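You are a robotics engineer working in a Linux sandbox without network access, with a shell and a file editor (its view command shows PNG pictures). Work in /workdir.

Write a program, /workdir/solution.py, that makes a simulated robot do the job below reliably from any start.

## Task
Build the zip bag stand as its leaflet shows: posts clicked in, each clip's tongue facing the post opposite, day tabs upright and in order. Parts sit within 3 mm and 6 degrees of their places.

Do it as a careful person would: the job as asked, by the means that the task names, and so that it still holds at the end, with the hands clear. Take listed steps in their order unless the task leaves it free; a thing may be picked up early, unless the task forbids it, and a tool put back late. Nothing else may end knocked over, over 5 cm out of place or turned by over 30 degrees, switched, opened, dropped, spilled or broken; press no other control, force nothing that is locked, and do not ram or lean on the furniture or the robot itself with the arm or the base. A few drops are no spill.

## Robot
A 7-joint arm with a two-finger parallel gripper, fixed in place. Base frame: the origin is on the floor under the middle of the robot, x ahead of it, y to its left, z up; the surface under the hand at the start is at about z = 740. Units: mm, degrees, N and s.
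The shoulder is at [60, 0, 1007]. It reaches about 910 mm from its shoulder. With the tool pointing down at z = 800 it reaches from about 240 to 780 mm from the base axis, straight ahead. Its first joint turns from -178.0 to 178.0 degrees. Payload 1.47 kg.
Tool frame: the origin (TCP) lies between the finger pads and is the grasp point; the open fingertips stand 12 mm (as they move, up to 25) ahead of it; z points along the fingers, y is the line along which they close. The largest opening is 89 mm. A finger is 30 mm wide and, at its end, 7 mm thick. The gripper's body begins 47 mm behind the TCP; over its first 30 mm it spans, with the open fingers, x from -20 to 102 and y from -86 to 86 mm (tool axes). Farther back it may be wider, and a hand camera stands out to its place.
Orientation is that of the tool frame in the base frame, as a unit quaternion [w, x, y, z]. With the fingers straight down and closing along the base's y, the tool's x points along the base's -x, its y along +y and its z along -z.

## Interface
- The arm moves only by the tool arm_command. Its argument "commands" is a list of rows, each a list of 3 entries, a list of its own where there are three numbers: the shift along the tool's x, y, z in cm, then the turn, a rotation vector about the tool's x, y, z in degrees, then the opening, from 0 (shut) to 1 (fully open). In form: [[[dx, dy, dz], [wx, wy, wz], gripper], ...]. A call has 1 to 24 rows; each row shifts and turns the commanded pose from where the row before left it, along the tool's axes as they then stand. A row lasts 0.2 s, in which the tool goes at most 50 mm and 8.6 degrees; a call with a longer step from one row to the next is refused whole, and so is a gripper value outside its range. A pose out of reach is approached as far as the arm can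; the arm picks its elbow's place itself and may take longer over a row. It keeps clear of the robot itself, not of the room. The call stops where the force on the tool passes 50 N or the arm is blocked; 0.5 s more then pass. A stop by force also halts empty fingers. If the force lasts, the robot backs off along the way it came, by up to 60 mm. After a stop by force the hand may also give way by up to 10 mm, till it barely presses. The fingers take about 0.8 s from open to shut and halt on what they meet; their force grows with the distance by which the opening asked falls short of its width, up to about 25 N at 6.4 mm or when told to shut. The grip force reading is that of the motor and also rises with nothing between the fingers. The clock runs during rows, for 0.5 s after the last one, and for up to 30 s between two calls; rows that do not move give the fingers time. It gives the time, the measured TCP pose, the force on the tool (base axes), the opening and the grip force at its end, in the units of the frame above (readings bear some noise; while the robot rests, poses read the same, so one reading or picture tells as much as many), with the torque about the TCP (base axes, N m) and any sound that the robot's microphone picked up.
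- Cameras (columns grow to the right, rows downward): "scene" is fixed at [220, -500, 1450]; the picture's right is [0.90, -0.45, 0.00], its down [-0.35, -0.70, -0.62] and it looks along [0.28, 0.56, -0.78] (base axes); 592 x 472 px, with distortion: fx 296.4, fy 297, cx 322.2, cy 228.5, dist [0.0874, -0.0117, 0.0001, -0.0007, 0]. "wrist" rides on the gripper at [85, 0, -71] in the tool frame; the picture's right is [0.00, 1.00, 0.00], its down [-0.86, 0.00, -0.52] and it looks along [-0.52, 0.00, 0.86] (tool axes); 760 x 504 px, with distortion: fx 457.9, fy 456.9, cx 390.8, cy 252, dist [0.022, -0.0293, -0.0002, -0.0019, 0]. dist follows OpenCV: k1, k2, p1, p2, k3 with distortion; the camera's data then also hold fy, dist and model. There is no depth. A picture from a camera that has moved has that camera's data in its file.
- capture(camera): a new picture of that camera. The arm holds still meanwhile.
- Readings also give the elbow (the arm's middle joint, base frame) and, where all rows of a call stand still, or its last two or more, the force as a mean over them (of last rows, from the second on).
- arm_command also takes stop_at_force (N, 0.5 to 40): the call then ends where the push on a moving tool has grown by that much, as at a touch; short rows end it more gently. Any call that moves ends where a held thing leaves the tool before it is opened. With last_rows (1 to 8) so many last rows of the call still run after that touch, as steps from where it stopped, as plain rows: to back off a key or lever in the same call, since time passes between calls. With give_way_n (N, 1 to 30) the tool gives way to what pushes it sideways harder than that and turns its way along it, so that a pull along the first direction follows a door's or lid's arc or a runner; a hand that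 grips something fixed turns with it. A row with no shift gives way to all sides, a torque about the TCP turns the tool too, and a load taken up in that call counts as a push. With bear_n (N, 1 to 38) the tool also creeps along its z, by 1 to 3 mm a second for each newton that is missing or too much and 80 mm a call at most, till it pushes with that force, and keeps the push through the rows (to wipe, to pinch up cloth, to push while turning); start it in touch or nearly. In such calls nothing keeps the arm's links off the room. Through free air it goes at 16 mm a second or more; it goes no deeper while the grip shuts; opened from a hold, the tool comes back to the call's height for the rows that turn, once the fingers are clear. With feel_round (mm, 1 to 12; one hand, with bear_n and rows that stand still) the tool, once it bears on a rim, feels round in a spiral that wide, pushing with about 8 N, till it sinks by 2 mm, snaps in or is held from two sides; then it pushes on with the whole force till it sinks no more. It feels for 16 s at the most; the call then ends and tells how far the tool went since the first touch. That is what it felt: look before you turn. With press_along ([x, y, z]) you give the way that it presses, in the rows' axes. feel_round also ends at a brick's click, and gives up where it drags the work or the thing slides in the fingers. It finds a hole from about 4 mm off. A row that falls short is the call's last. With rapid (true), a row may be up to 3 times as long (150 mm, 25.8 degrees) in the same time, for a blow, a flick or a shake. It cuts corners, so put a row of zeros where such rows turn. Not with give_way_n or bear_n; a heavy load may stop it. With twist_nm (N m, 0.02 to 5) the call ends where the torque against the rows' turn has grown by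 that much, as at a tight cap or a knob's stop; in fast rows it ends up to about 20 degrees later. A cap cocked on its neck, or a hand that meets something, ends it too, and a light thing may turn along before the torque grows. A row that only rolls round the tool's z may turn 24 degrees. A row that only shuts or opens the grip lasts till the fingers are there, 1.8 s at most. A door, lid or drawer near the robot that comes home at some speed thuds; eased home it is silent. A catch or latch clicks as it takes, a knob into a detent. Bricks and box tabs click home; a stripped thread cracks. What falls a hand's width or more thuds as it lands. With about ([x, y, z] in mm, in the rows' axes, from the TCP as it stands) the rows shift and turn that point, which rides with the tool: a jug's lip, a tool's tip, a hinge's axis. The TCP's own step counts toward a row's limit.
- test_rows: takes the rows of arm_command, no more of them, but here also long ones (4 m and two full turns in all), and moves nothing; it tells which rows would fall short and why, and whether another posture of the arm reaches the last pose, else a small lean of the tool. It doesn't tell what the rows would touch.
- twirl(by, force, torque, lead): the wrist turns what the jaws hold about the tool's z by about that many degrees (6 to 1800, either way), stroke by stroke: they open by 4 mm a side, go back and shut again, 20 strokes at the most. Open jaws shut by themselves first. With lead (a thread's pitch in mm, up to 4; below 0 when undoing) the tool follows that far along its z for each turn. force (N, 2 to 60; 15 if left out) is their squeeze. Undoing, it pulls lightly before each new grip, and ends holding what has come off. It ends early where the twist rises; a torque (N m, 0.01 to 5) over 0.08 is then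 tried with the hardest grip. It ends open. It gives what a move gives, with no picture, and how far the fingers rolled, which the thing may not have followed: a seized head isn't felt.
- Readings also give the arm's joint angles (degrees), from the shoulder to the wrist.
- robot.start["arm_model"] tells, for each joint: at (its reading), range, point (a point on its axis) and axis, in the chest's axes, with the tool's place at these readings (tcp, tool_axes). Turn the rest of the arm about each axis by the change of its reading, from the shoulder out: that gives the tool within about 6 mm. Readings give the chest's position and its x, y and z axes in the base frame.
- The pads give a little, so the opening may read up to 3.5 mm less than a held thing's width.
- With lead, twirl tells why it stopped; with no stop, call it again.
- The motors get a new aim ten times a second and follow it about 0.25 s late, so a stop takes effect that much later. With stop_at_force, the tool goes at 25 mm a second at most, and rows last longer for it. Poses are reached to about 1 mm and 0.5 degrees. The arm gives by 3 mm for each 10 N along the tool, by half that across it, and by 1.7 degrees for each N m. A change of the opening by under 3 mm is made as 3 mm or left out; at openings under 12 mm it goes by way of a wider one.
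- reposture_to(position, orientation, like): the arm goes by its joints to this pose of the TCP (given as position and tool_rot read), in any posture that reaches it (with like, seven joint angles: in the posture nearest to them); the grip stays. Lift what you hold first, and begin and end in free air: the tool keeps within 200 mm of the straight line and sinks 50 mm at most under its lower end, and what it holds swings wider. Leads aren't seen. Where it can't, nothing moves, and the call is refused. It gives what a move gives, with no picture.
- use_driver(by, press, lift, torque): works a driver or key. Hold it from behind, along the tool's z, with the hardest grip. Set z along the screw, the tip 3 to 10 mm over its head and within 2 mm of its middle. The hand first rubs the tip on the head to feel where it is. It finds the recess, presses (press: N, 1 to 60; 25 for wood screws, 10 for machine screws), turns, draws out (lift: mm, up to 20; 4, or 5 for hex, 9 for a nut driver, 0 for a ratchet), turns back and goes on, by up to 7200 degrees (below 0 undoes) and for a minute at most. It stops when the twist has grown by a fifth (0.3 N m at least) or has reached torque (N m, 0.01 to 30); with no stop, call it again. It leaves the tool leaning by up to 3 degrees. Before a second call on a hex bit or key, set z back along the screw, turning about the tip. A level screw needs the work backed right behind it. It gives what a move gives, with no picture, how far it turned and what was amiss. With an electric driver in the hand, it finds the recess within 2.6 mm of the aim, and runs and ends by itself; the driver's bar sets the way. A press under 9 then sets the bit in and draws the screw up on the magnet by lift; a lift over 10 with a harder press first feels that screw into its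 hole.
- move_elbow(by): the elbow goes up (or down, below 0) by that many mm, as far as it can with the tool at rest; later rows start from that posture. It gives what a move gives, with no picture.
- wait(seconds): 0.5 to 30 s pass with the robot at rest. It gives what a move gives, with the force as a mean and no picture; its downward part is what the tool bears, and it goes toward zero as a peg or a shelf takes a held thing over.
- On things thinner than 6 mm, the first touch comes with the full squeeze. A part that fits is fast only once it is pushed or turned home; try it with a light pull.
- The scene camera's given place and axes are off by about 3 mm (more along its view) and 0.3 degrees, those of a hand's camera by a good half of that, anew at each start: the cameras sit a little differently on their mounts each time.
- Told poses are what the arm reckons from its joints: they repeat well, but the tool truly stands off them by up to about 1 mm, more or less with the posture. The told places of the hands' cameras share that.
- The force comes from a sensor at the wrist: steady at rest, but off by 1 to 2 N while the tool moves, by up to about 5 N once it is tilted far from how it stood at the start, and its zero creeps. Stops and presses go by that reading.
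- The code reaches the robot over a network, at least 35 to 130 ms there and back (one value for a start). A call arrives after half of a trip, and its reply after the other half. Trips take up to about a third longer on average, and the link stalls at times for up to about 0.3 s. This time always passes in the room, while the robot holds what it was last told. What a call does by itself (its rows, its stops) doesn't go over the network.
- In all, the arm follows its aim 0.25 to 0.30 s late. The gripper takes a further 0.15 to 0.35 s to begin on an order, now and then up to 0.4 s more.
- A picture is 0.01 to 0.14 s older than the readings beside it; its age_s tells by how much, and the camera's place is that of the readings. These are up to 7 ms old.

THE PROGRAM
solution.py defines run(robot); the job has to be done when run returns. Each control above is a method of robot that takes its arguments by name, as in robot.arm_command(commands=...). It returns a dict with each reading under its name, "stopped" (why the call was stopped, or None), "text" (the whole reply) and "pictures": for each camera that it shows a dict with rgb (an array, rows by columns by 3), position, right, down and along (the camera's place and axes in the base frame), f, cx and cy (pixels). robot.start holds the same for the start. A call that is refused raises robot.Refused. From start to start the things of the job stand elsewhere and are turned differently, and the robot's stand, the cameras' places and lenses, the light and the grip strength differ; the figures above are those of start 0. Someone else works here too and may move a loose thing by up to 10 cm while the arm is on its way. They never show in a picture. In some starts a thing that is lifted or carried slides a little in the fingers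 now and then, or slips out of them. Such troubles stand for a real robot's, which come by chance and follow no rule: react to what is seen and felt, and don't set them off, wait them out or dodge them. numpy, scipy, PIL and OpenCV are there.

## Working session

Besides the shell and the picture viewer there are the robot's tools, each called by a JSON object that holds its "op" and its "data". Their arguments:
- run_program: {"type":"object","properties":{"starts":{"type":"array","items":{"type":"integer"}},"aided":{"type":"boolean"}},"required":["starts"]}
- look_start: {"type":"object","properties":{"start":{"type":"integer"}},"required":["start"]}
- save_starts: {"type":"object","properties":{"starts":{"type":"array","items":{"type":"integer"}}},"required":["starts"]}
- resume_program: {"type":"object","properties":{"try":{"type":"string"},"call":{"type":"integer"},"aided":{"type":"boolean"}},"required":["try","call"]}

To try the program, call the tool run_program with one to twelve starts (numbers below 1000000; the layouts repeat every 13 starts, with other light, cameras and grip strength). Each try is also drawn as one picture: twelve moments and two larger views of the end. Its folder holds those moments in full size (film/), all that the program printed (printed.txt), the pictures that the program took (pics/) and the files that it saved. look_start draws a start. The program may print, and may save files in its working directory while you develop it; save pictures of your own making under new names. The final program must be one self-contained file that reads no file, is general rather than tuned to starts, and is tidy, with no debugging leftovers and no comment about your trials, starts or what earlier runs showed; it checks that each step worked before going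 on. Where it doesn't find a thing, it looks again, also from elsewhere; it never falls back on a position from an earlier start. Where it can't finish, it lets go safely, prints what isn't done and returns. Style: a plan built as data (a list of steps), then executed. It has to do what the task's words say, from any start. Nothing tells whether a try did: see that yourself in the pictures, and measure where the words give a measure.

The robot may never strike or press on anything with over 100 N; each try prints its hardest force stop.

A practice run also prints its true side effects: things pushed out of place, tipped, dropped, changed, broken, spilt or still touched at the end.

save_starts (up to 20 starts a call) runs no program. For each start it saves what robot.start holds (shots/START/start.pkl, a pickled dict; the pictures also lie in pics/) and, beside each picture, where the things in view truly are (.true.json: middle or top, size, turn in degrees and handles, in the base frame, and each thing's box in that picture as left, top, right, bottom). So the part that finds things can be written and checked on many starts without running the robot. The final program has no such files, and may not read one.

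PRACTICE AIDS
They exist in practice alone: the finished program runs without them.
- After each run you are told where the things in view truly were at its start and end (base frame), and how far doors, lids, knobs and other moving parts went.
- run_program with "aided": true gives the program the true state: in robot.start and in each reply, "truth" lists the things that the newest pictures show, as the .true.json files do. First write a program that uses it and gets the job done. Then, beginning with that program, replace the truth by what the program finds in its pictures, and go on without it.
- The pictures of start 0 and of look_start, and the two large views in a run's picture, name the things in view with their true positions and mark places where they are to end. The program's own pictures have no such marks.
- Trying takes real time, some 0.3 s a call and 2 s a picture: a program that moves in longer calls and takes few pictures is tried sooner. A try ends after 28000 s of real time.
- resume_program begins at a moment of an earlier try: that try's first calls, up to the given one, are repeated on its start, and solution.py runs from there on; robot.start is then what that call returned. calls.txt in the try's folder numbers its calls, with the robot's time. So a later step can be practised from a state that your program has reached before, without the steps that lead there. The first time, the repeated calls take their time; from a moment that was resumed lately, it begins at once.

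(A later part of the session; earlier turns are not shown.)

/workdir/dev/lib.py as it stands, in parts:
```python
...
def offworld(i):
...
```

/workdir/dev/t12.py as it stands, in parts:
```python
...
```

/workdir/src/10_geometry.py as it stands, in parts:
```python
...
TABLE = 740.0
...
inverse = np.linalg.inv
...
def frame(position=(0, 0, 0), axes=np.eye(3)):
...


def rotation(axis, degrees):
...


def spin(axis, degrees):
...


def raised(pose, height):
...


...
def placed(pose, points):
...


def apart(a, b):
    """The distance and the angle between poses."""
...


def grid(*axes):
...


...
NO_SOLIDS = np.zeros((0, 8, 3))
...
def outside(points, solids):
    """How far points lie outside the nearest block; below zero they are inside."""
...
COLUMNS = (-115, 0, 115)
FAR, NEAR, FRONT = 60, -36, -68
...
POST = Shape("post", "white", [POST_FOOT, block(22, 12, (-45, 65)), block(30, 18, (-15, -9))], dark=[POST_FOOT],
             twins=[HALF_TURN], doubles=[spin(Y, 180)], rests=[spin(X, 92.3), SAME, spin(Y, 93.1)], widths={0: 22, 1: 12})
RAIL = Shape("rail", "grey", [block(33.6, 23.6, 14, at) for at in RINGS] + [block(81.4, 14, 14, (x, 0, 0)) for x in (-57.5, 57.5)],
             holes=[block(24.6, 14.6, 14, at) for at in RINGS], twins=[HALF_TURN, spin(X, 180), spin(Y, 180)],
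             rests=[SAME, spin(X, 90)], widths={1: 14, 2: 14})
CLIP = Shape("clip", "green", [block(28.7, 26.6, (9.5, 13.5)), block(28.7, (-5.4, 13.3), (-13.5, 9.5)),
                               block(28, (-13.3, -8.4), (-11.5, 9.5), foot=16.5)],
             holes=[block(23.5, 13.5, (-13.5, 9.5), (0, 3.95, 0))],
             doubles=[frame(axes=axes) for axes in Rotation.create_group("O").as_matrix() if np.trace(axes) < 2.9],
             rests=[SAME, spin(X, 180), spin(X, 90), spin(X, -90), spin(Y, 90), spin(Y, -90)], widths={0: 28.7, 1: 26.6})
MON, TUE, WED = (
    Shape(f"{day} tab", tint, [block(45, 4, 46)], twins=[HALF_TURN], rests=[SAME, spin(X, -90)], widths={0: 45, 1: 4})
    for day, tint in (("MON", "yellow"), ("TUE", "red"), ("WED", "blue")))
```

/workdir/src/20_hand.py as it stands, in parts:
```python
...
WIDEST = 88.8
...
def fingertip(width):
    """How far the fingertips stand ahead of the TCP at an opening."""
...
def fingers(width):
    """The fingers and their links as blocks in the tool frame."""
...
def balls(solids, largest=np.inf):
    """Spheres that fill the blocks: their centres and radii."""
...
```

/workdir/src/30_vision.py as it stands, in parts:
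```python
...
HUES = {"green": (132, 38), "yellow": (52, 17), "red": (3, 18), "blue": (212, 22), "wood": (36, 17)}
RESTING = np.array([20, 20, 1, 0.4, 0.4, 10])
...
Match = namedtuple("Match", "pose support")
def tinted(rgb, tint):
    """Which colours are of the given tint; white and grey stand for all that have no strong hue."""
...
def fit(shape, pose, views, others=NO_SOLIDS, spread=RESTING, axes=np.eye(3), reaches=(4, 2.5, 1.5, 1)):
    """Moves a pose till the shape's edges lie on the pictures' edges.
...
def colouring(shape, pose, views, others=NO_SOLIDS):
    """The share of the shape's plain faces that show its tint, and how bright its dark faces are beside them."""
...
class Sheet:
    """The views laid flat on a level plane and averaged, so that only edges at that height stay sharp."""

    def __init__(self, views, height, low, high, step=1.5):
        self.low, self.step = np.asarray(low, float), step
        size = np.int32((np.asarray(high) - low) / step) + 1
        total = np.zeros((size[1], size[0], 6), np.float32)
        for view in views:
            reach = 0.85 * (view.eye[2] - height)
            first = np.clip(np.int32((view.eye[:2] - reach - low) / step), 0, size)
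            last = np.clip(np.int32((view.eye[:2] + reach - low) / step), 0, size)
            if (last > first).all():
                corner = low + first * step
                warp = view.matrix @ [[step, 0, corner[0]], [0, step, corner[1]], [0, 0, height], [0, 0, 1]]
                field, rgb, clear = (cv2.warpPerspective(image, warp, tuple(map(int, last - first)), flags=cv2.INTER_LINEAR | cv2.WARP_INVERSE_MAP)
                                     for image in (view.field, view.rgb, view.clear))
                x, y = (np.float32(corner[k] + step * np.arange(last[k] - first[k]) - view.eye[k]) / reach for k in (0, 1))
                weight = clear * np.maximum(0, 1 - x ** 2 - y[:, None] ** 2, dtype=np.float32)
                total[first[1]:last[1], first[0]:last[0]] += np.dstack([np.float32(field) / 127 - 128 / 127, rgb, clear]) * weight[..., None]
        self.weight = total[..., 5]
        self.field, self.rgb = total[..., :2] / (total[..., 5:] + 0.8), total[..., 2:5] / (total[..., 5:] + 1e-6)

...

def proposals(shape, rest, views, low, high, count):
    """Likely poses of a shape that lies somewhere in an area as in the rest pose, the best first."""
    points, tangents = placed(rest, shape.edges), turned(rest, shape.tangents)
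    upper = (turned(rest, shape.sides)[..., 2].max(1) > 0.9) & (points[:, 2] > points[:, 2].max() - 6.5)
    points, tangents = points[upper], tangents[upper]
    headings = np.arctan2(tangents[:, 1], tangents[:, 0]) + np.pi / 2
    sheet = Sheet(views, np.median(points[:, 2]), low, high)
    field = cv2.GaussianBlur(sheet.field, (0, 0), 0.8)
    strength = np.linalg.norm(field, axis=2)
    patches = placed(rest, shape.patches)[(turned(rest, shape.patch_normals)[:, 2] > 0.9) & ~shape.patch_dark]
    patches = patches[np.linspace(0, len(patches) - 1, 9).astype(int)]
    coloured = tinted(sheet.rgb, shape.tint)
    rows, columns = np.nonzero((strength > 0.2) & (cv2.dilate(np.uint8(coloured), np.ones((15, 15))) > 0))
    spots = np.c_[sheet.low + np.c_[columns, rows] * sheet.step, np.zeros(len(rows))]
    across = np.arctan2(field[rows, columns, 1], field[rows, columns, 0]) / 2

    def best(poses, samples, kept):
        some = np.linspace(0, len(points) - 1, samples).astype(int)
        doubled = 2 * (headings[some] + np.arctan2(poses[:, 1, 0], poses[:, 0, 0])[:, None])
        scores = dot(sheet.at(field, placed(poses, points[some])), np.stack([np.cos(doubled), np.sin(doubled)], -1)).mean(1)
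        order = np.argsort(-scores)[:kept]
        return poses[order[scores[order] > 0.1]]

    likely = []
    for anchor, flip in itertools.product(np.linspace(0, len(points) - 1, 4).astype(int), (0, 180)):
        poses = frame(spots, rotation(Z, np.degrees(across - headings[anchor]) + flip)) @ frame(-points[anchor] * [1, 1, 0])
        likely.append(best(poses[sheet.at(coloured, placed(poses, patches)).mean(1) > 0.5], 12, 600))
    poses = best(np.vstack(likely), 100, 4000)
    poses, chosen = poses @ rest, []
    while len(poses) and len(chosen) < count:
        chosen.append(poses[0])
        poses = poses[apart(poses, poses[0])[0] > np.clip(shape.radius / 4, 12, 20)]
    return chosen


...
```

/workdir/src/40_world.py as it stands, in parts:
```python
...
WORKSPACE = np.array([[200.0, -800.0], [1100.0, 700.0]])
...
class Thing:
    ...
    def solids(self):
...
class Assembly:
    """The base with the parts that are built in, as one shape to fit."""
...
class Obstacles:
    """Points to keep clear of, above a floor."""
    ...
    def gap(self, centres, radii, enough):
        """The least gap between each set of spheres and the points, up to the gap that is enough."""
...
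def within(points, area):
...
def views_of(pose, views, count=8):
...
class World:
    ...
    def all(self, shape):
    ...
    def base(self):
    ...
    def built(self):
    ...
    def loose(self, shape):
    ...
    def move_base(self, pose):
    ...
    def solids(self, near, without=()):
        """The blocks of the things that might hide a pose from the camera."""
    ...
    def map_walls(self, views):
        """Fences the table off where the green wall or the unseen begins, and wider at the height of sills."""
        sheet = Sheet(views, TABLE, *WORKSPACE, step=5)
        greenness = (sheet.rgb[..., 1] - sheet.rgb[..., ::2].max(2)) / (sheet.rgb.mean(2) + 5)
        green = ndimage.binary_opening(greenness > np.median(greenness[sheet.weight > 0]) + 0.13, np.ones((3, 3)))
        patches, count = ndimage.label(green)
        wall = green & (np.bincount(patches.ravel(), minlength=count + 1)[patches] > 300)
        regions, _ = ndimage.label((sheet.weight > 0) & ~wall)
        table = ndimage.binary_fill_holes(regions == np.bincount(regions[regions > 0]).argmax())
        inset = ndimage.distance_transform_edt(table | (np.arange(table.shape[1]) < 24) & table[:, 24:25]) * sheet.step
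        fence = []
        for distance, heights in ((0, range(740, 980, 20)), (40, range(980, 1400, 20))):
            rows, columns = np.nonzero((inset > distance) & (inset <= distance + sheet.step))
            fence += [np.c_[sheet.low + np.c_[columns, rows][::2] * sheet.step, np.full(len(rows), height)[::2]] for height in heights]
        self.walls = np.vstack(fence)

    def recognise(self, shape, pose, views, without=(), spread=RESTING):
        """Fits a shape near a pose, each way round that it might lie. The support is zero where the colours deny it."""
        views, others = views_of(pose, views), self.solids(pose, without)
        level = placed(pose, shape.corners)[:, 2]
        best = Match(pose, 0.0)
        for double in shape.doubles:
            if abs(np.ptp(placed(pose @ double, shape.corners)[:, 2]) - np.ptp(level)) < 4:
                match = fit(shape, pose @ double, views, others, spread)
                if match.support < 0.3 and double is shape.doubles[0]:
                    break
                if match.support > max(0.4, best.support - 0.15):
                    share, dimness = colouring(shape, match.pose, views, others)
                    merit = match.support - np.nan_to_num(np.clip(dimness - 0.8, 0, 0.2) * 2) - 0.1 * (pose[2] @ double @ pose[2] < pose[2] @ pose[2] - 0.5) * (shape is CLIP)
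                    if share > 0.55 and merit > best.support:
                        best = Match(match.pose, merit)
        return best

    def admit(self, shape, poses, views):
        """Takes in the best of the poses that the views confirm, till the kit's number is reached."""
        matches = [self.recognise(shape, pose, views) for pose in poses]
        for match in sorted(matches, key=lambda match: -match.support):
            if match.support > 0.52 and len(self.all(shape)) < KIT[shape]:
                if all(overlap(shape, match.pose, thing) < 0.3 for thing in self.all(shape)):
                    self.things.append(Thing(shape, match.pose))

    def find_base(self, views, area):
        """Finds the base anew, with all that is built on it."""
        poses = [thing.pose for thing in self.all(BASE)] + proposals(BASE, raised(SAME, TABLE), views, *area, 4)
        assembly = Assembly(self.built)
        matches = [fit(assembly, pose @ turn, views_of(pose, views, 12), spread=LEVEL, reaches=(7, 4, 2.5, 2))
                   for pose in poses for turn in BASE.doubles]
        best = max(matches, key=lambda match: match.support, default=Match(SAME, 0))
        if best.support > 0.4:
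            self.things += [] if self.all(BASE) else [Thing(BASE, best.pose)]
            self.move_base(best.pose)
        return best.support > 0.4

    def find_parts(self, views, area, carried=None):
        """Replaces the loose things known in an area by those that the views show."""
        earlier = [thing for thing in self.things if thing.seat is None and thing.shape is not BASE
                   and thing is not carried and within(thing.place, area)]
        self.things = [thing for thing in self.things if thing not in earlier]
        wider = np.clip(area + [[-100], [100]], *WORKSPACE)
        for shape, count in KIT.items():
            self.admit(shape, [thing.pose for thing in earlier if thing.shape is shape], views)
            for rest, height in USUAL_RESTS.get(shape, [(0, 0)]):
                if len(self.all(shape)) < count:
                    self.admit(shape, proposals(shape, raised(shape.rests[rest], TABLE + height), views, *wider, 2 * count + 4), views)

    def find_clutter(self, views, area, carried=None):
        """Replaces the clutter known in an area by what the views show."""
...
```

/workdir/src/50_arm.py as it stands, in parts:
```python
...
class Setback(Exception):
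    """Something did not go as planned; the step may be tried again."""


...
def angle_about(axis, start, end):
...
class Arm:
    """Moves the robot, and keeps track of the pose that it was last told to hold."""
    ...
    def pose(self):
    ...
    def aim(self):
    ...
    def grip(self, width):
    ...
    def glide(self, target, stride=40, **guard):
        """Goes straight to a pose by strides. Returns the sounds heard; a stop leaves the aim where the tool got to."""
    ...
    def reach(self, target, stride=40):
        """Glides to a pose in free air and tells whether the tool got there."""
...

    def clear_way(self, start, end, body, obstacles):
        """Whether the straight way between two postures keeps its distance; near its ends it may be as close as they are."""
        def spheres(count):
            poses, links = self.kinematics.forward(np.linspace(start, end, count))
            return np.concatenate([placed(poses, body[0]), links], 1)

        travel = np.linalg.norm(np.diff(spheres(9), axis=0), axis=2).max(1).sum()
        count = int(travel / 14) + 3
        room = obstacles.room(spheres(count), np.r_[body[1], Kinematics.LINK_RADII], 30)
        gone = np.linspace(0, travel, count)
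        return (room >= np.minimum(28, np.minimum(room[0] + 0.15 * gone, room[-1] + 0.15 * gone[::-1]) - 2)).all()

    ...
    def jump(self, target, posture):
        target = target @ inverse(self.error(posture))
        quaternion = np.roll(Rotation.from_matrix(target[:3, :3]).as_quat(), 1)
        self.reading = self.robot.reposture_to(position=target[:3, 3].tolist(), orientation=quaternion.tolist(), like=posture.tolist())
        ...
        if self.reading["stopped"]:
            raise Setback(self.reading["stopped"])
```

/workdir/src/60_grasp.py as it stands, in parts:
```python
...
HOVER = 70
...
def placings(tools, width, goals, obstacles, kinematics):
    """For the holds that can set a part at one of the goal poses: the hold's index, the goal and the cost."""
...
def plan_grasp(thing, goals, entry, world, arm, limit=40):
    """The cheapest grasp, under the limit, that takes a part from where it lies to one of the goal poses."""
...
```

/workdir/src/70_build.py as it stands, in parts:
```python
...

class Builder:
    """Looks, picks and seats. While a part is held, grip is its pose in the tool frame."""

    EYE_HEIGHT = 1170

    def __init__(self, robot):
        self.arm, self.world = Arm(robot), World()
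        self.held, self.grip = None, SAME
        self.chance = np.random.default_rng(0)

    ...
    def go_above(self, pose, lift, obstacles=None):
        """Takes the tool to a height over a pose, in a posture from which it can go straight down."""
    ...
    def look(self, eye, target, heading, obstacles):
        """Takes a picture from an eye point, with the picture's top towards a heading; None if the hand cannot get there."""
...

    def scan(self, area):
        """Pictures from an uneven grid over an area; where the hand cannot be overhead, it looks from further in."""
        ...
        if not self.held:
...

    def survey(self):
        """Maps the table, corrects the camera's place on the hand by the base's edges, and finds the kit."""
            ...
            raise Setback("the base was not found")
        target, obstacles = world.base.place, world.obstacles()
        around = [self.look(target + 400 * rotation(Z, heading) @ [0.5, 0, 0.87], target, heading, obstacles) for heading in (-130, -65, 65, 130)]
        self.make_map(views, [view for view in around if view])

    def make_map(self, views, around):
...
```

View /workdir/tmp/a.png

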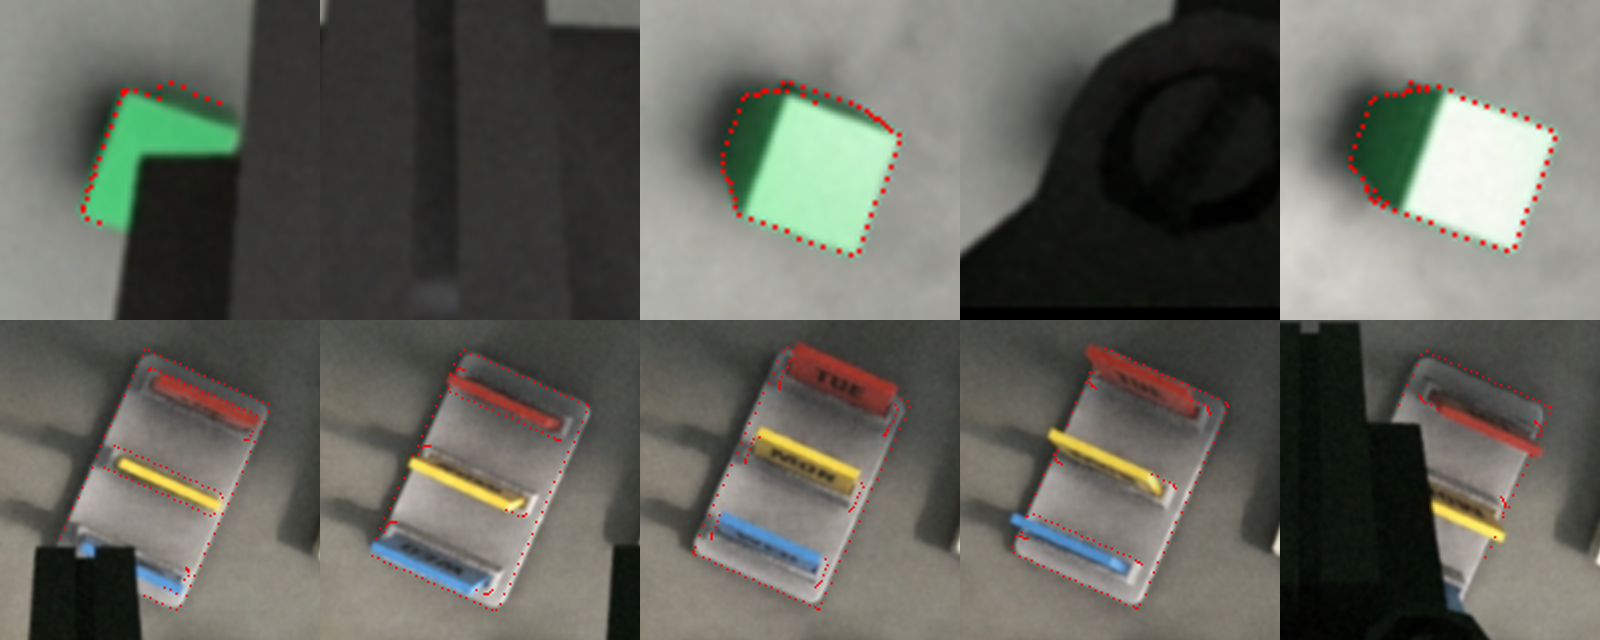

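```bash
cd /workdir && python3 - <<'E'
s=open('src/30_vision.py').read()
s=s.replace('''def proposals(shape, rest, views, low, high, count):
    """Likely poses of a shape that lies somewhere in an area as in the rest pose, the best first."""''','''def proposals(shape, rest, views, area, count, taken=NO_SOLIDS):
    """Likely poses of a shape that lies as in the rest pose, in an area and outside the taken blocks; the best first."""''')
s=s.replace("Sheet(views, np.median(points[:, 2]), low, high)","Sheet(views, np.median(points[:, 2]), area)")
s=s.replace('''    def __init__(self, views, height, low, high, step=1.5):
        self.low, self.step = np.asarray(low, float), step
        size = np.int32((np.asarray(high) - low) / step) + 1
''','''    def __init__(self, views, height, area, step=1.5):
        low, high = area
        self.low, self.step = low, step
        size = np.int32((high - low) / step) + 1
''')
s=s.replace('''    coloured = tinted(sheet.rgb, shape.tint)
    rows, columns = np.nonzero((strength > 0.2) & (cv2.dilate(np.uint8(coloured), np.ones((15, 15))) > 0))
''','''    coloured = cv2.dilate(np.uint8(tinted(sheet.rgb, shape.tint)), np.ones((9, 9)))
    rows, columns = np.nonzero((strength > 0.2) & (cv2.dilate(coloured, np.ones((7, 7))) > 0))
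''')
s=s.replace('''    poses, chosen = poses @ rest, []
''','''    poses, chosen = poses @ rest, []
    poses = poses[outside(poses[:, :3, 3], taken) > 5]
''')
open('src/30_vision.py','w').write(s)

s=open('src/40_world.py').read()
s=s.replace("Sheet(views, TABLE, *WORKSPACE, step=5)","Sheet(views, TABLE, WORKSPACE, step=5)").replace("views, *area, 4)","views, area, 4)")
s=s.replace("proposals(shape, raised(shape.rests[rest], TABLE + height), views, *wider, 2 * count + 4), views)","proposals(shape, raised(shape.rests[rest], TABLE + height), views, wider, 2 * count + 4, taken), views)")
s=s.replace('''                if len(self.all(shape)) < count:
''','''                if len(self.all(shape)) < count:
                    taken = np.vstack([NO_SOLIDS] + [thing.solids for thing in self.all(shape) if thing is not carried])
''')
old=s[s.index('    def recognise('):s.index('    def admit(')]
s=s.replace(old,'''    def recognise(self, shape, pose, views, without=(), spread=RESTING, loyalty=0.0):
        """Fits a shape near a pose, each way round that it might lie; the other ways must be better by the loyalty.

        The match's support is zero where the colours deny it.
        """
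        views, others = views_of(pose, views), self.solids(pose, without)
        height = np.ptp(placed(pose, shape.corners)[:, 2])
        best = Match(pose, 0.0)
        for index, double in enumerate(shape.doubles):
            if abs(np.ptp(placed(pose @ double, shape.corners)[:, 2]) - height) < 4:
                match = fit(shape, pose @ double, views, others, spread)
                if match.support < 0.3 and index == 0:
                    break
                tipped = shape is CLIP and abs((pose @ double)[2, 2] - pose[2, 2]) > 0.5
                merit = match.support - loyalty * bool(index) - 0.1 * tipped
                if merit > max(0.4, best.support):
                    share, dimness = colouring(shape, match.pose, views, others)
                    merit -= 2 * np.nan_to_num(np.clip(dimness - 0.8, 0, 0.2))
                    if share > (0.3 if shape.tint in HUES else 0.6) and merit > best.support:
                        best = Match(match.pose, merit)
        return best

''')
s=s.replace("if match.support > 0.52 and len","if match.support > (0.52 if shape.widths else 0.42) and len")
open('src/40_world.py','w').write(s)

s=open('src/50_arm.py').read()
s=s.replace('''    """Something did not go as planned; the step may be tried again."""
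''','''    """Something did not go as planned. The step may be tried again, after a new look around the place if one is given."""

    def __init__(self, reason, place=None):
        super().__init__(reason)
        self.place = place
''')
s=s.replace('''            raise Setback(self.reading["stopped"])''','''            raise Setback(self.reading["stopped"], self.pose[:3, 3])''')
s=s.replace('''    def clear_way(''','''    def feel(self, target, force=4, stride=3):
        """Glides slowly towards a pose till something pushes back, and tells how far short of it the tool is."""
        self.glide(target, stride, stop_at_force=force)
        return apart(self.pose, target)[0]

    def relax(self, lift=0.3):
        """Takes the strain off the tool where it stands."""
        self.glide(raised(self.pose, lift))

    def clear_way(''')
open('src/50_arm.py','w').write(s)

s=open('src/70_build.py').read()
s=s.replace('''class Builder:
''','''Step = namedtuple("Step", "what shape seat entry push")
SIDES, ROWS = dict(zip(COLUMNS, ("left", "middle", "right"))), {FAR: "back", NEAR: "front"}

# The leaflet's steps in order: the part's seat in the base's frame, how far it slides in, and the push that ends it.
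PLAN = (
    [Step(f"{ROWS[y]} {SIDES[x]} post", POST, frame((x, y, 83)), 20, 24) for y in ROWS for x in SIDES]
    + [Step(f"{ROWS[y]} rail", RAIL, frame((0, y, 81)), 74, 6) for y in ROWS]
    + [Step(f"{ROWS[y]} {SIDES[x]} clip", CLIP, frame((x, y, 139)) @ facing @ frame(-3.95 * Y), 23, 6)
       for y, facing in ((FAR, SAME), (NEAR, HALF_TURN)) for x in SIDES]
    + [Step(tab.name, tab, frame((x, FRONT, 41)), 12, 6) for tab, x in zip((MON, TUE, WED), COLUMNS)])

IN_HAND = np.array([8, 0.7, 8, 0.5, 8, 0.5])
SEATED = np.array([2, 2, 2, 2, 2, 2])


class Builder:
''')
s=s.replace('''        self.held, self.grip = None, SAME
''','''        self.held, self.grip, self.held_width, self.done = None, SAME, 0.0, {}
''')
s=s.replace('''        target, obstacles = world.base.place, world.obstacles()
        around = [self.look(target + 400 * rotation(Z, heading) @ [0.5, 0, 0.87], target, heading, obstacles) for heading in (-130, -65, 65, 130)]
        self.make_map(views, [view for view in around if view])
''','''        self.make_map(views, self.look_around(world.base.place, 400, (-130, -65, 65, 130)))
''')
s=s.replace('''    def scan(self, area):''','''    def look_around(self, target, distance, headings):
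        obstacles = self.world.obstacles([self.held])
        views = [self.look(target + distance * rotation(Z, heading) @ [0.5, 0, 0.87], target, heading, obstacles) for heading in headings]
        return [view for view in views if view]

    def scan(self, area):''')
s+='''
    def rescan(self, area):
        """Maps an area anew."""
        world = self.world
        views = self.scan(np.clip(area, [380, -640], [900, 440]))
        if within(world.base.place, area + [[-120], [120]]):
            world.find_base(views, np.clip(area + [[-250], [250]], *WORKSPACE))
        world.find_parts(views, area, self.held)
        world.find_clutter(views, area, self.held)

    def goals(self, step):
        return self.world.base.pose @ step.seat @ step.shape.twins

    def free_spot(self):
        """A place on the table in front of the robot with room around it."""
        spots = grid(range(360, 500, 20), range(-300, 300, 20), [TABLE + 10])
        room = np.minimum(170, self.world.obstacles([self.held]).tree.query(spots)[0])
        return spots[(room - 0.05 * np.linalg.norm(spots[:, :2] - Arm.HOME, axis=1)).argmax()] - 10 * Z

    def layings(self, shape, rest):
        """The poses in which a part may be laid down on a free spot."""
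        return (frame(self.free_spot()) @ spin(Z, np.arange(0.0, 360, 90))[:, None] @ rest @ shape.twins[:2]).reshape(-1, 4, 4)

    def plan_relay(self, thing, step, limit):
        """A grasp that lays a part down where, or in such a way that, it is easier to take to its seat."""
        halfway = None
        for rest in thing.shape.rests:
            grasp = plan_grasp(thing, self.layings(thing.shape, rest), 0, self.world, self.arm, limit)
            if grasp:
                pose, thing.pose = thing.pose, grasp.goal
                onward = plan_grasp(thing, self.goals(step), step.entry, self.world, self.arm)
                thing.pose = pose
                if onward:
                    return grasp
                if not halfway and rest[2, 2] > pose[2, 2] + 0.5:
                    halfway = grasp
        return halfway

    def choose(self, step):
        """The best grasp of any loose part for a step, and whether it leads straight to the seat."""
        parts, direct, relay = self.world.loose(step.shape), None, None
        for part in sorted(parts, key=lambda part: np.linalg.norm(part.place[:2] - Arm.HOME)):
            direct = plan_grasp(part, self.goals(step), step.entry, self.world, self.arm, direct.cost - 0.5 if direct else 40) or direct
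        for part in parts if not direct or direct.cost > 7 else []:
            relay = self.plan_relay(part, step, relay.cost if relay else direct.cost - 4 if direct else 40) or relay
        if not direct and not relay:
            raise Setback(f"no {step.shape.name} can be taken", WORKSPACE)
        return relay or direct, not relay

    def pick(self, grasp):
        """Takes a part up, after a close look at how it lies."""
        arm, world, thing = self.arm, self.world, grasp.thing
        arm.grip(grasp.opening)
        self.go_above(grasp.pick, HOVER)
        match = world.recognise(thing.shape, thing.pose, [arm.view()], [thing], NEARLY, loyalty=0.12)
        if match.support < 0.5:
            raise Setback(f"the {thing.shape.name} is not where it was seen", thing.place)
        pick = frame(match.pose[:3, 3]) @ spin(Z, angle_about(Z, *(pose[:3, 0] for pose in (thing.pose, match.pose)))) @ frame(-thing.place) @ grasp.pick
        (distance, angle), thing.pose = apart(match.pose, thing.pose), match.pose
        if distance > 5 or angle > 6:
            raise Setback(f"the {thing.shape.name} lies otherwise than it seemed")
        thing.failed_grasps.append(pick)
        arm.reach(raised(pick, HOVER))
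        if arm.feel(raised(pick, 6)) > 3 or arm.feel(pick, stride=1.2) > 2.5:
            raise Setback("the fingers met something", thing.place)
        if arm.reading["stopped"]:
            arm.relax(1.2)
        arm.grip(0)
        if abs(arm.width - grasp.width) > 2.5:
            arm.grip(grasp.opening)
            raise Setback(f"the fingers did not close squarely on the {thing.shape.name}", thing.place)
        self.held, self.grip, self.held_width = thing, inverse(grasp.hold), arm.width
        self.lift()
        self.measure_grip(arm.view())
        thing.failed_grasps.clear()

    def lift(self):
        """Raises the held part, first drawing it aside if it lies under something."""
        arm, (centres, radii) = self.arm, balls(placed(self.arm.aim, self.load))
        shifts = np.vstack([np.zeros(3)] + [distance * rotation(Z, np.arange(0.0, 360, 45))[:, 0] for distance in (7, 14)])
        column = centres + shifts[:, None, None] + np.multiply.outer([6, 14, 24, 36, 50], Z)[:, None]
        if Obstacles(self.world.clutter, TABLE).gap(column[0], radii, 1).min() < 1:
            room = self.world.obstacles([self.held]).gap(column, radii, 3).min(1)
            arm.feel(frame(shifts[(room - 0.1 * np.linalg.norm(shifts, axis=1)).argmax()] + 2 * Z) @ arm.aim, 6, 2)
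        arm.feel(raised(arm.aim, HOVER), 10, 5)
        self.check_hold()

    def check_hold(self):
        if self.held and self.arm.width < self.held_width - 3.5:
            self.world.things.remove(self.held)
            name, self.held = self.held.shape.name, None
            raise Setback(f"the {name} slipped out", self.arm.pose[:3, 3])

    def measure_grip(self, view):
        """Finds how the held part sits between the fingers, trying further afield if it has slid."""
        shape, pads = self.held.shape, frame((0, 0, 15))
        best = Match(SAME, 0.0)
        for x, z, angle in sorted(grid((0, -7, 7), (0, -7, 7), (0, -12, 12, -25, 25, -45, 45)), key=lambda slide: np.abs(slide).sum()):
            guess = view.tool @ pads @ frame((x, 0, z)) @ spin(Y, angle) @ inverse(pads) @ self.grip
            match = fit(shape, guess, [view], spread=IN_HAND, axes=view.tool[:3, :3], reaches=(3, 2, 1.2, 0.8, 0.6))
            best = match if match.support > best.support + 0.04 else best
            if best.support > 0.75:
                break
        if best.support < 0.5:
            raise Setback(f"the {shape.name} cannot be made out in the fingers")
        self.grip = inverse(view.tool) @ best.pose

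    def placing(self, goals, entry):
        """The index of the goal that is best reached with the part as it is held, or None."""
        obstacles, hold, costs = self.world.obstacles([self.held]), inverse(self.grip), []
        for goal in goals:
            cost = placings(hold[None], self.held_width, goal[None], obstacles, self.arm.kinematics)[2].min(initial=np.inf)
            costs.append(cost + self.arm.kinematics.column(goal @ hold, entry + 30, obstacles, self.arm.joints)[1])
        return int(np.argmin(costs)) if np.isfinite(min(costs)) else None

    def release(self, height):
        """Lets the held part go where it is, and rises clear of it."""
        arm, thing = self.arm, self.held
        arm.relax()
        thing.pose, self.held = arm.pose @ self.grip, None
        arm.grip(self.held_width + 10)
        arm.feel(raised(arm.aim, height), 8, 5)
        return thing

    def lay_down(self, goal=None):
        """Lays the held part on a free spot, at the given pose or else however suits the grip."""
        arm, thing = self.arm, self.held
        for goals in [] if goal is not None else [self.layings(thing.shape, rest) for rest in thing.shape.rests]:
            index = self.placing(goals, 0)
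            if index is not None:
                goal = goals[index]
                break
        if goal is None:
            put = frame(self.free_spot()) @ spin(X, 180)
            goal = put @ self.grip
            goal = raised(goal, TABLE - np.vstack([placed(goal, thing.shape.corners), placed(put, fingers(0)[0])])[:, 2].min())
        put = goal @ inverse(self.grip)
        self.go_above(put, 30)
        arm.feel(raised(put, 4))
        arm.feel(raised(put, -3), 3, 1)
        self.check_hold()
        self.release(HOVER)
        match = self.world.recognise(thing.shape, goal, [arm.view()], [thing], loyalty=0.12)
        if match.support < 0.5:
            raise Setback(f"the {thing.shape.name} did not stay where it was laid", thing.place)
        thing.pose = match.pose

    def locate_base(self, views):
        """Corrects the base's pose by fresh views."""
        world = self.world
        others = np.vstack([world.solids(world.base.pose, [world.base, self.held] + world.built), placed(views[0].tool, self.load)])
        match = fit(Assembly(world.built), world.base.pose, views, others, STANDING, reaches=(4, 3, 2, 1.2, 0.8, 0.6))
        if match.support < 0.45:
            raise Setback("the base is not where it was seen", world.base.place)
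        world.move_base(match.pose)

    def line_up(self, step):
        """Brings the held part just over its seat, by pictures that show both. Returns the tool's pose for the seat."""
        arm, twin = self.arm, self.placing(self.goals(step), step.entry)
        if twin is None:
            self.lay_down()
            raise Setback("the grip does not suit the seat")
        put = self.goals(step)[twin] @ inverse(self.grip)
        self.go_above(put, step.entry + 30)
        for _ in range(3):
            arm.feel(raised(put, step.entry + 10))
            self.check_hold()
            view = arm.view()
            self.measure_grip(view)
            self.locate_base([view])
            before, put = put, self.goals(step)[twin] @ inverse(self.grip)
            distance, angle = apart(before, put)
            if distance < 4 and angle < 3:
                arm.reach(raised(put, step.entry + 8))
                return put
            if distance > 12 or angle > 10:
                break
            arm.reach(raised(put, step.entry + 20))
        raise Setback("the part or the base has shifted")

    def seat(self, step):
        """Slides the held part into its seat, pushes it home and lets it go."""
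        arm, put = self.arm, self.line_up(step)
        if arm.feel(raised(put, 2), 5, 2) > 3:
            arm.relax()
            arm.feel(raised(put, step.entry + 15), 12)
            raise Setback("the part caught on its way in")
        heard = arm.glide(raised(put, -step.push / 1.2 - 2), 1.5, stop_at_force=step.push)
        thing = self.release(step.entry + 35)
        thing.seat, self.done[step.what] = step.seat, thing
        self.world.move_base(self.world.base.pose)
        if step.shape is POST and "snap" not in heard:
            self.press(step)
        if not self.is_seated(step, [arm.view()]):
            self.inspect([step], thing.place, 300)
            if step.what not in self.done:
                raise Setback("the part is not in its seat")

    def press(self, step):
        """Presses on a part's top with the shut fingers."""
        arm, thing, obstacles = self.arm, self.done[step.what], self.world.obstacles()
        top = frame(np.r_[thing.place[:2], thing.solids[..., 2].max() + fingertip(0)])
        tools = top @ spin(Z, np.arange(0.0, 360, 90)) @ spin(X, 180)
        tool = min(tools, key=lambda tool: arm.kinematics.column(tool, 40, obstacles, arm.joints)[1])
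        arm.grip(0)
        self.go_above(tool, 40)
        arm.feel(raised(tool, -2), 4, 2)
        heard = arm.glide(raised(arm.aim, -25), 1.5, stop_at_force=1.4 * step.push)
        arm.relax()
        arm.reach(raised(tool, 50))
        return "snap" in heard

    def is_seated(self, step, views):
        """Whether the views show a step's part at its seat."""
        thing = self.done[step.what]
        match = self.world.recognise(thing.shape, thing.pose, views, [thing], SEATED, loyalty=0.12)
        distance, angle = apart(match.pose, thing.pose)
        return match.support > 0.5 and distance < 2.5 and angle < 5

    def inspect(self, steps, target, distance):
        """Looks at built parts from several sides; those that are not at their seats count as loose again."""
        self.arm.grip(0)
        views = self.look_around(target, distance, (-140, -70, 0, 70, 140))
        self.locate_base(views)
        amiss = [step for step in steps if not self.is_seated(step, views)]
        for step in amiss:
            self.done.pop(step.what).seat = None
        if amiss:
            self.rescan(target[:2] + [[-150], [150]])

    def recover(self, setback):
        """Gets the hand out into the open and looks at the place of a setback."""
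        arm, places = self.arm, [setback.place]
        try:
            self.check_hold()
        except Setback as loss:
            places.append(loss.place)
        arm.relax()
        arm.feel(raised(arm.aim, np.clip(900 - arm.aim[2, 3], 1, 80)), 12, 5)
        for place in places:
            if place is not None:
                self.rescan(place if place is WORKSPACE else place[:2] + [[-165], [165]])

    def do(self, step):
        for attempt in range(10):
            try:
                while not self.held:
                    grasp, direct = self.choose(step)
                    self.pick(grasp)
                    if not direct:
                        self.lay_down(grasp.goal)
                self.seat(step)
                return
            except Setback as setback:
                print(f"{step.what}: {setback}")
                self.recover(setback)
        raise Setback(f"the {step.what} could not be put in")

    def withdraw(self):
        """Lays down what is held and takes the open hand up and away."""
        if self.held:
            self.lay_down()
        self.go_above(frame((*Arm.HOME, 1050)) @ spin(X, 180), 0)
        self.arm.grip(WIDEST)


def run(robot):
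    builder = Builder(robot)
    try:
        builder.survey()
        for _ in range(3):
            for step in PLAN:
                if step.what not in builder.done:
                    builder.do(step)
            builder.inspect(PLAN, builder.world.base.place + 70 * Z, 380)
            if len(builder.done) == len(PLAN):
                break
    except Setback as setback:
        print(f"Giving up: {setback}")
    builder.withdraw()
    missing = [step.what for step in PLAN if step.what not in builder.done]
    print("Not done: " + ", ".join(missing) if missing else "The stand is built.")
'''
s=s.replace('''IN_HAND = ''','''NEARLY = np.array([3, 3, 0.3, 0.2, 0.2, 3])
STANDING = np.array([3, 3, 0.5, 0.05, 0.05, 1])
IN_HAND = ''')
open('src/70_build.py','w').write(s)
E
cat > dev/t14.py <<'E'
from lib import *
import resource
for i in map(int,sys.argv[1:]):
    b=offworld(i); w=b.world; t0=time.process_time(); out=[]
    for step in PLAN:
        t1=time.process_time()
        try:
            while True:
                g,direct=b.choose(step); tilt=lambda T:np.degrees(np.arccos(-T[2,2]))
                mis=apart(g.pick,g.thing.pose@g.hold)[1]
                if g.cost>3 or not direct or len(sys.argv)==2: out.append('   %s %s at %s cost %.1f tilt %.0f/%.0f open %.0f/%.0f misfit %.0f (%.1fs)'%(step.what,'' if direct else 'RELAY',g.thing.place[:2].round(),g.cost,tilt(g.pick),tilt(g.goal@g.hold),g.opening,g.width,mis,time.process_time()-t1))
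                g.thing.pose=g.goal
                if direct: g.thing.seat=step.seat; break
        except Setback as e:
            out.append(f'   {step.what} FAIL {e} {[t.place.round() for t in w.loose(step.shape)]}')
            t=(w.loose(step.shape) or [None])[0]
            if t: t.seat=step.seat; w.move_base(w.base.pose)
    print(i,'cpu %.0f rss %d'%(time.process_time()-t0,resource.getrusage(0).ru_maxrss/1e3)); print('\n'.join(out),flush=True)
E
(python3 dev/t12.py 0 1 2 3 4 5 6 > tmp/a.txt 2>&1 & python3 dev/t12.py 7 8 9 10 11 12 > tmp/b.txt 2>&1; wait); cat tmp/a.txt tmp/b.txt | sed 's/\] \[[^]]*\] cpu/] cpu/'; python3 dev/t14.py 0
```

```text
0 {} err [-0.6 -0.2  0.3] [0.6 0.4 0.6] cpu 24 rss 350 []
1 {} err [ 0.9 -0.7  0.3] [0.4 0.5 0.7] cpu 24 rss 374 ['clip at [565.0, -270.0, 753.0] err [ 0.6 -1.5  1.2] yaw 179.6 tilt 0.1/0']
2 {} err [-0.2  0.6  0.4] [0.3 0.3 0.3] cpu 26 rss 374 []
3 {} err [-0.3 -0.2 -0. ] [0.4 0.4 0.4] cpu 28 rss 396 ['post at [530.0, 95.0, 750.0] err [-1.1  0.2  0.2] yaw 0.5 tilt 90.2/86']
4 {} err [ 0.  -0.2  0.4] [0.3 0.3 0.6] cpu 26 rss 396 []
5 {'tab holder': 0} err [ 0.5 -0.5  0.6] [0.3 0.3 1. ] cpu 27 rss 396 []
6 {} err [ 0.8 -0.4  0.2] [0.4 0.4 0.5] cpu 26 rss 396 []
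7 {} err [-0.8  1.5  0.1] [0.4 0.6 0.5] cpu 24 rss 334 []
8 {} err [ 1.  -0.2  0.3] [0.3 0.3 0.5] cpu 24 rss 393 ['post at [600.0, 202.0, 750.0] err [ 1.4 -0.2  0. ] yaw 0.2 tilt 90.2/86']
9 {} err [0.5 2.  0.5] [1.1 0.9 0.6] cpu 26 rss 393 ['rail at [788.0, -123.0, 747.0] err [0.2 3.3 0.5] yaw -0.0 tilt 1.6/0', 'clip at [774.0, -389.0, 753.0] err [1.8 3.2 1.2] yaw 0.5 tilt 0.2/0', 'TUE tab at [773.0, 95.0, 769.0] err [-0.6  3.4  1.2] yaw 0.4 tilt 0.3/0']
10 {} err [-0.6  1.1  0.5] [0.4 0.3 0.8] cpu 26 rss 395 []
11 {} err [-0.  -1.7 -0.3] [0.6 0.3 0.4] cpu 28 rss 395 []
12 {} err [ 0.5 -0.8  0.3] [0.3 0.3 0.5] cpu 27 rss 395 []
0 cpu 28 rss 188
   back left post  at [545.  62.] cost -0.2 tilt 0/0 open 36/22 misfit 0 (2.6s)
   back middle post  at [471.  62.] cost 1.8 tilt 47/45 open 36/22 misfit 0 (1.5s)
   back right post  at [ 437. -158.] cost 2.4 tilt 48/45 open 36/22 misfit 0 (1.2s)
   front left post  at [387. 174.] cost 2.6 tilt 48/45 open 36/22 misfit 0 (1.0s)
   front middle post  at [607. 205.] cost 5.2 tilt 32/60 open 28/22 misfit 0 (0.7s)
   front right post RELAY at [700. 188.] cost 0.4 tilt 3/2 open 36/22 misfit 0 (1.6s)
   front right post  at [360.   0.] cost 4.8 tilt 17/75 open 36/22 misfit 0 (2.1s)
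   back rail  at [ 717. -132.] cost -0.4 tilt 0/0 open 28/14 misfit 0 (0.7s)
   front rail  at [ 769. -172.] cost 0.6 tilt 1/0 open 28/14 misfit 0 (0.4s)
   back left clip  at [ 419. -298.] cost 0.5 tilt 0/0 open 43/29 misfit 0 (4.3s)
   back middle clip  at [ 566. -365.] cost 0.4 tilt 0/0 open 43/29 misfit 0 (3.4s)
   back right clip  at [ 511. -417.] cost 0.8 tilt 0/0 open 43/29 misfit 0 (2.6s)
   front left clip  at [ 639. -375.] cost 1.1 tilt 0/0 open 43/29 misfit 0 (2.4s)
   front middle clip  at [ 753. -401.] cost 1.5 tilt 30/30 open 43/29 misfit 0 (1.7s)
   front right clip  at [ 595. -498.] cost 1.7 tilt 30/30 open 43/29 misfit 0 (0.9s)
   MON tab  at [735.  94.] cost 2.3 tilt 14/15 open 59/45 misfit 0 (0.9s)
   TUE tab  at [773.  94.] cost 2.3 tilt 31/30 open 59/45 misfit 0 (0.9s)
   WED tab  at [697.  95.] cost 2.2 tilt 15/15 open 59/45 misfit 0 (0.9s)
```

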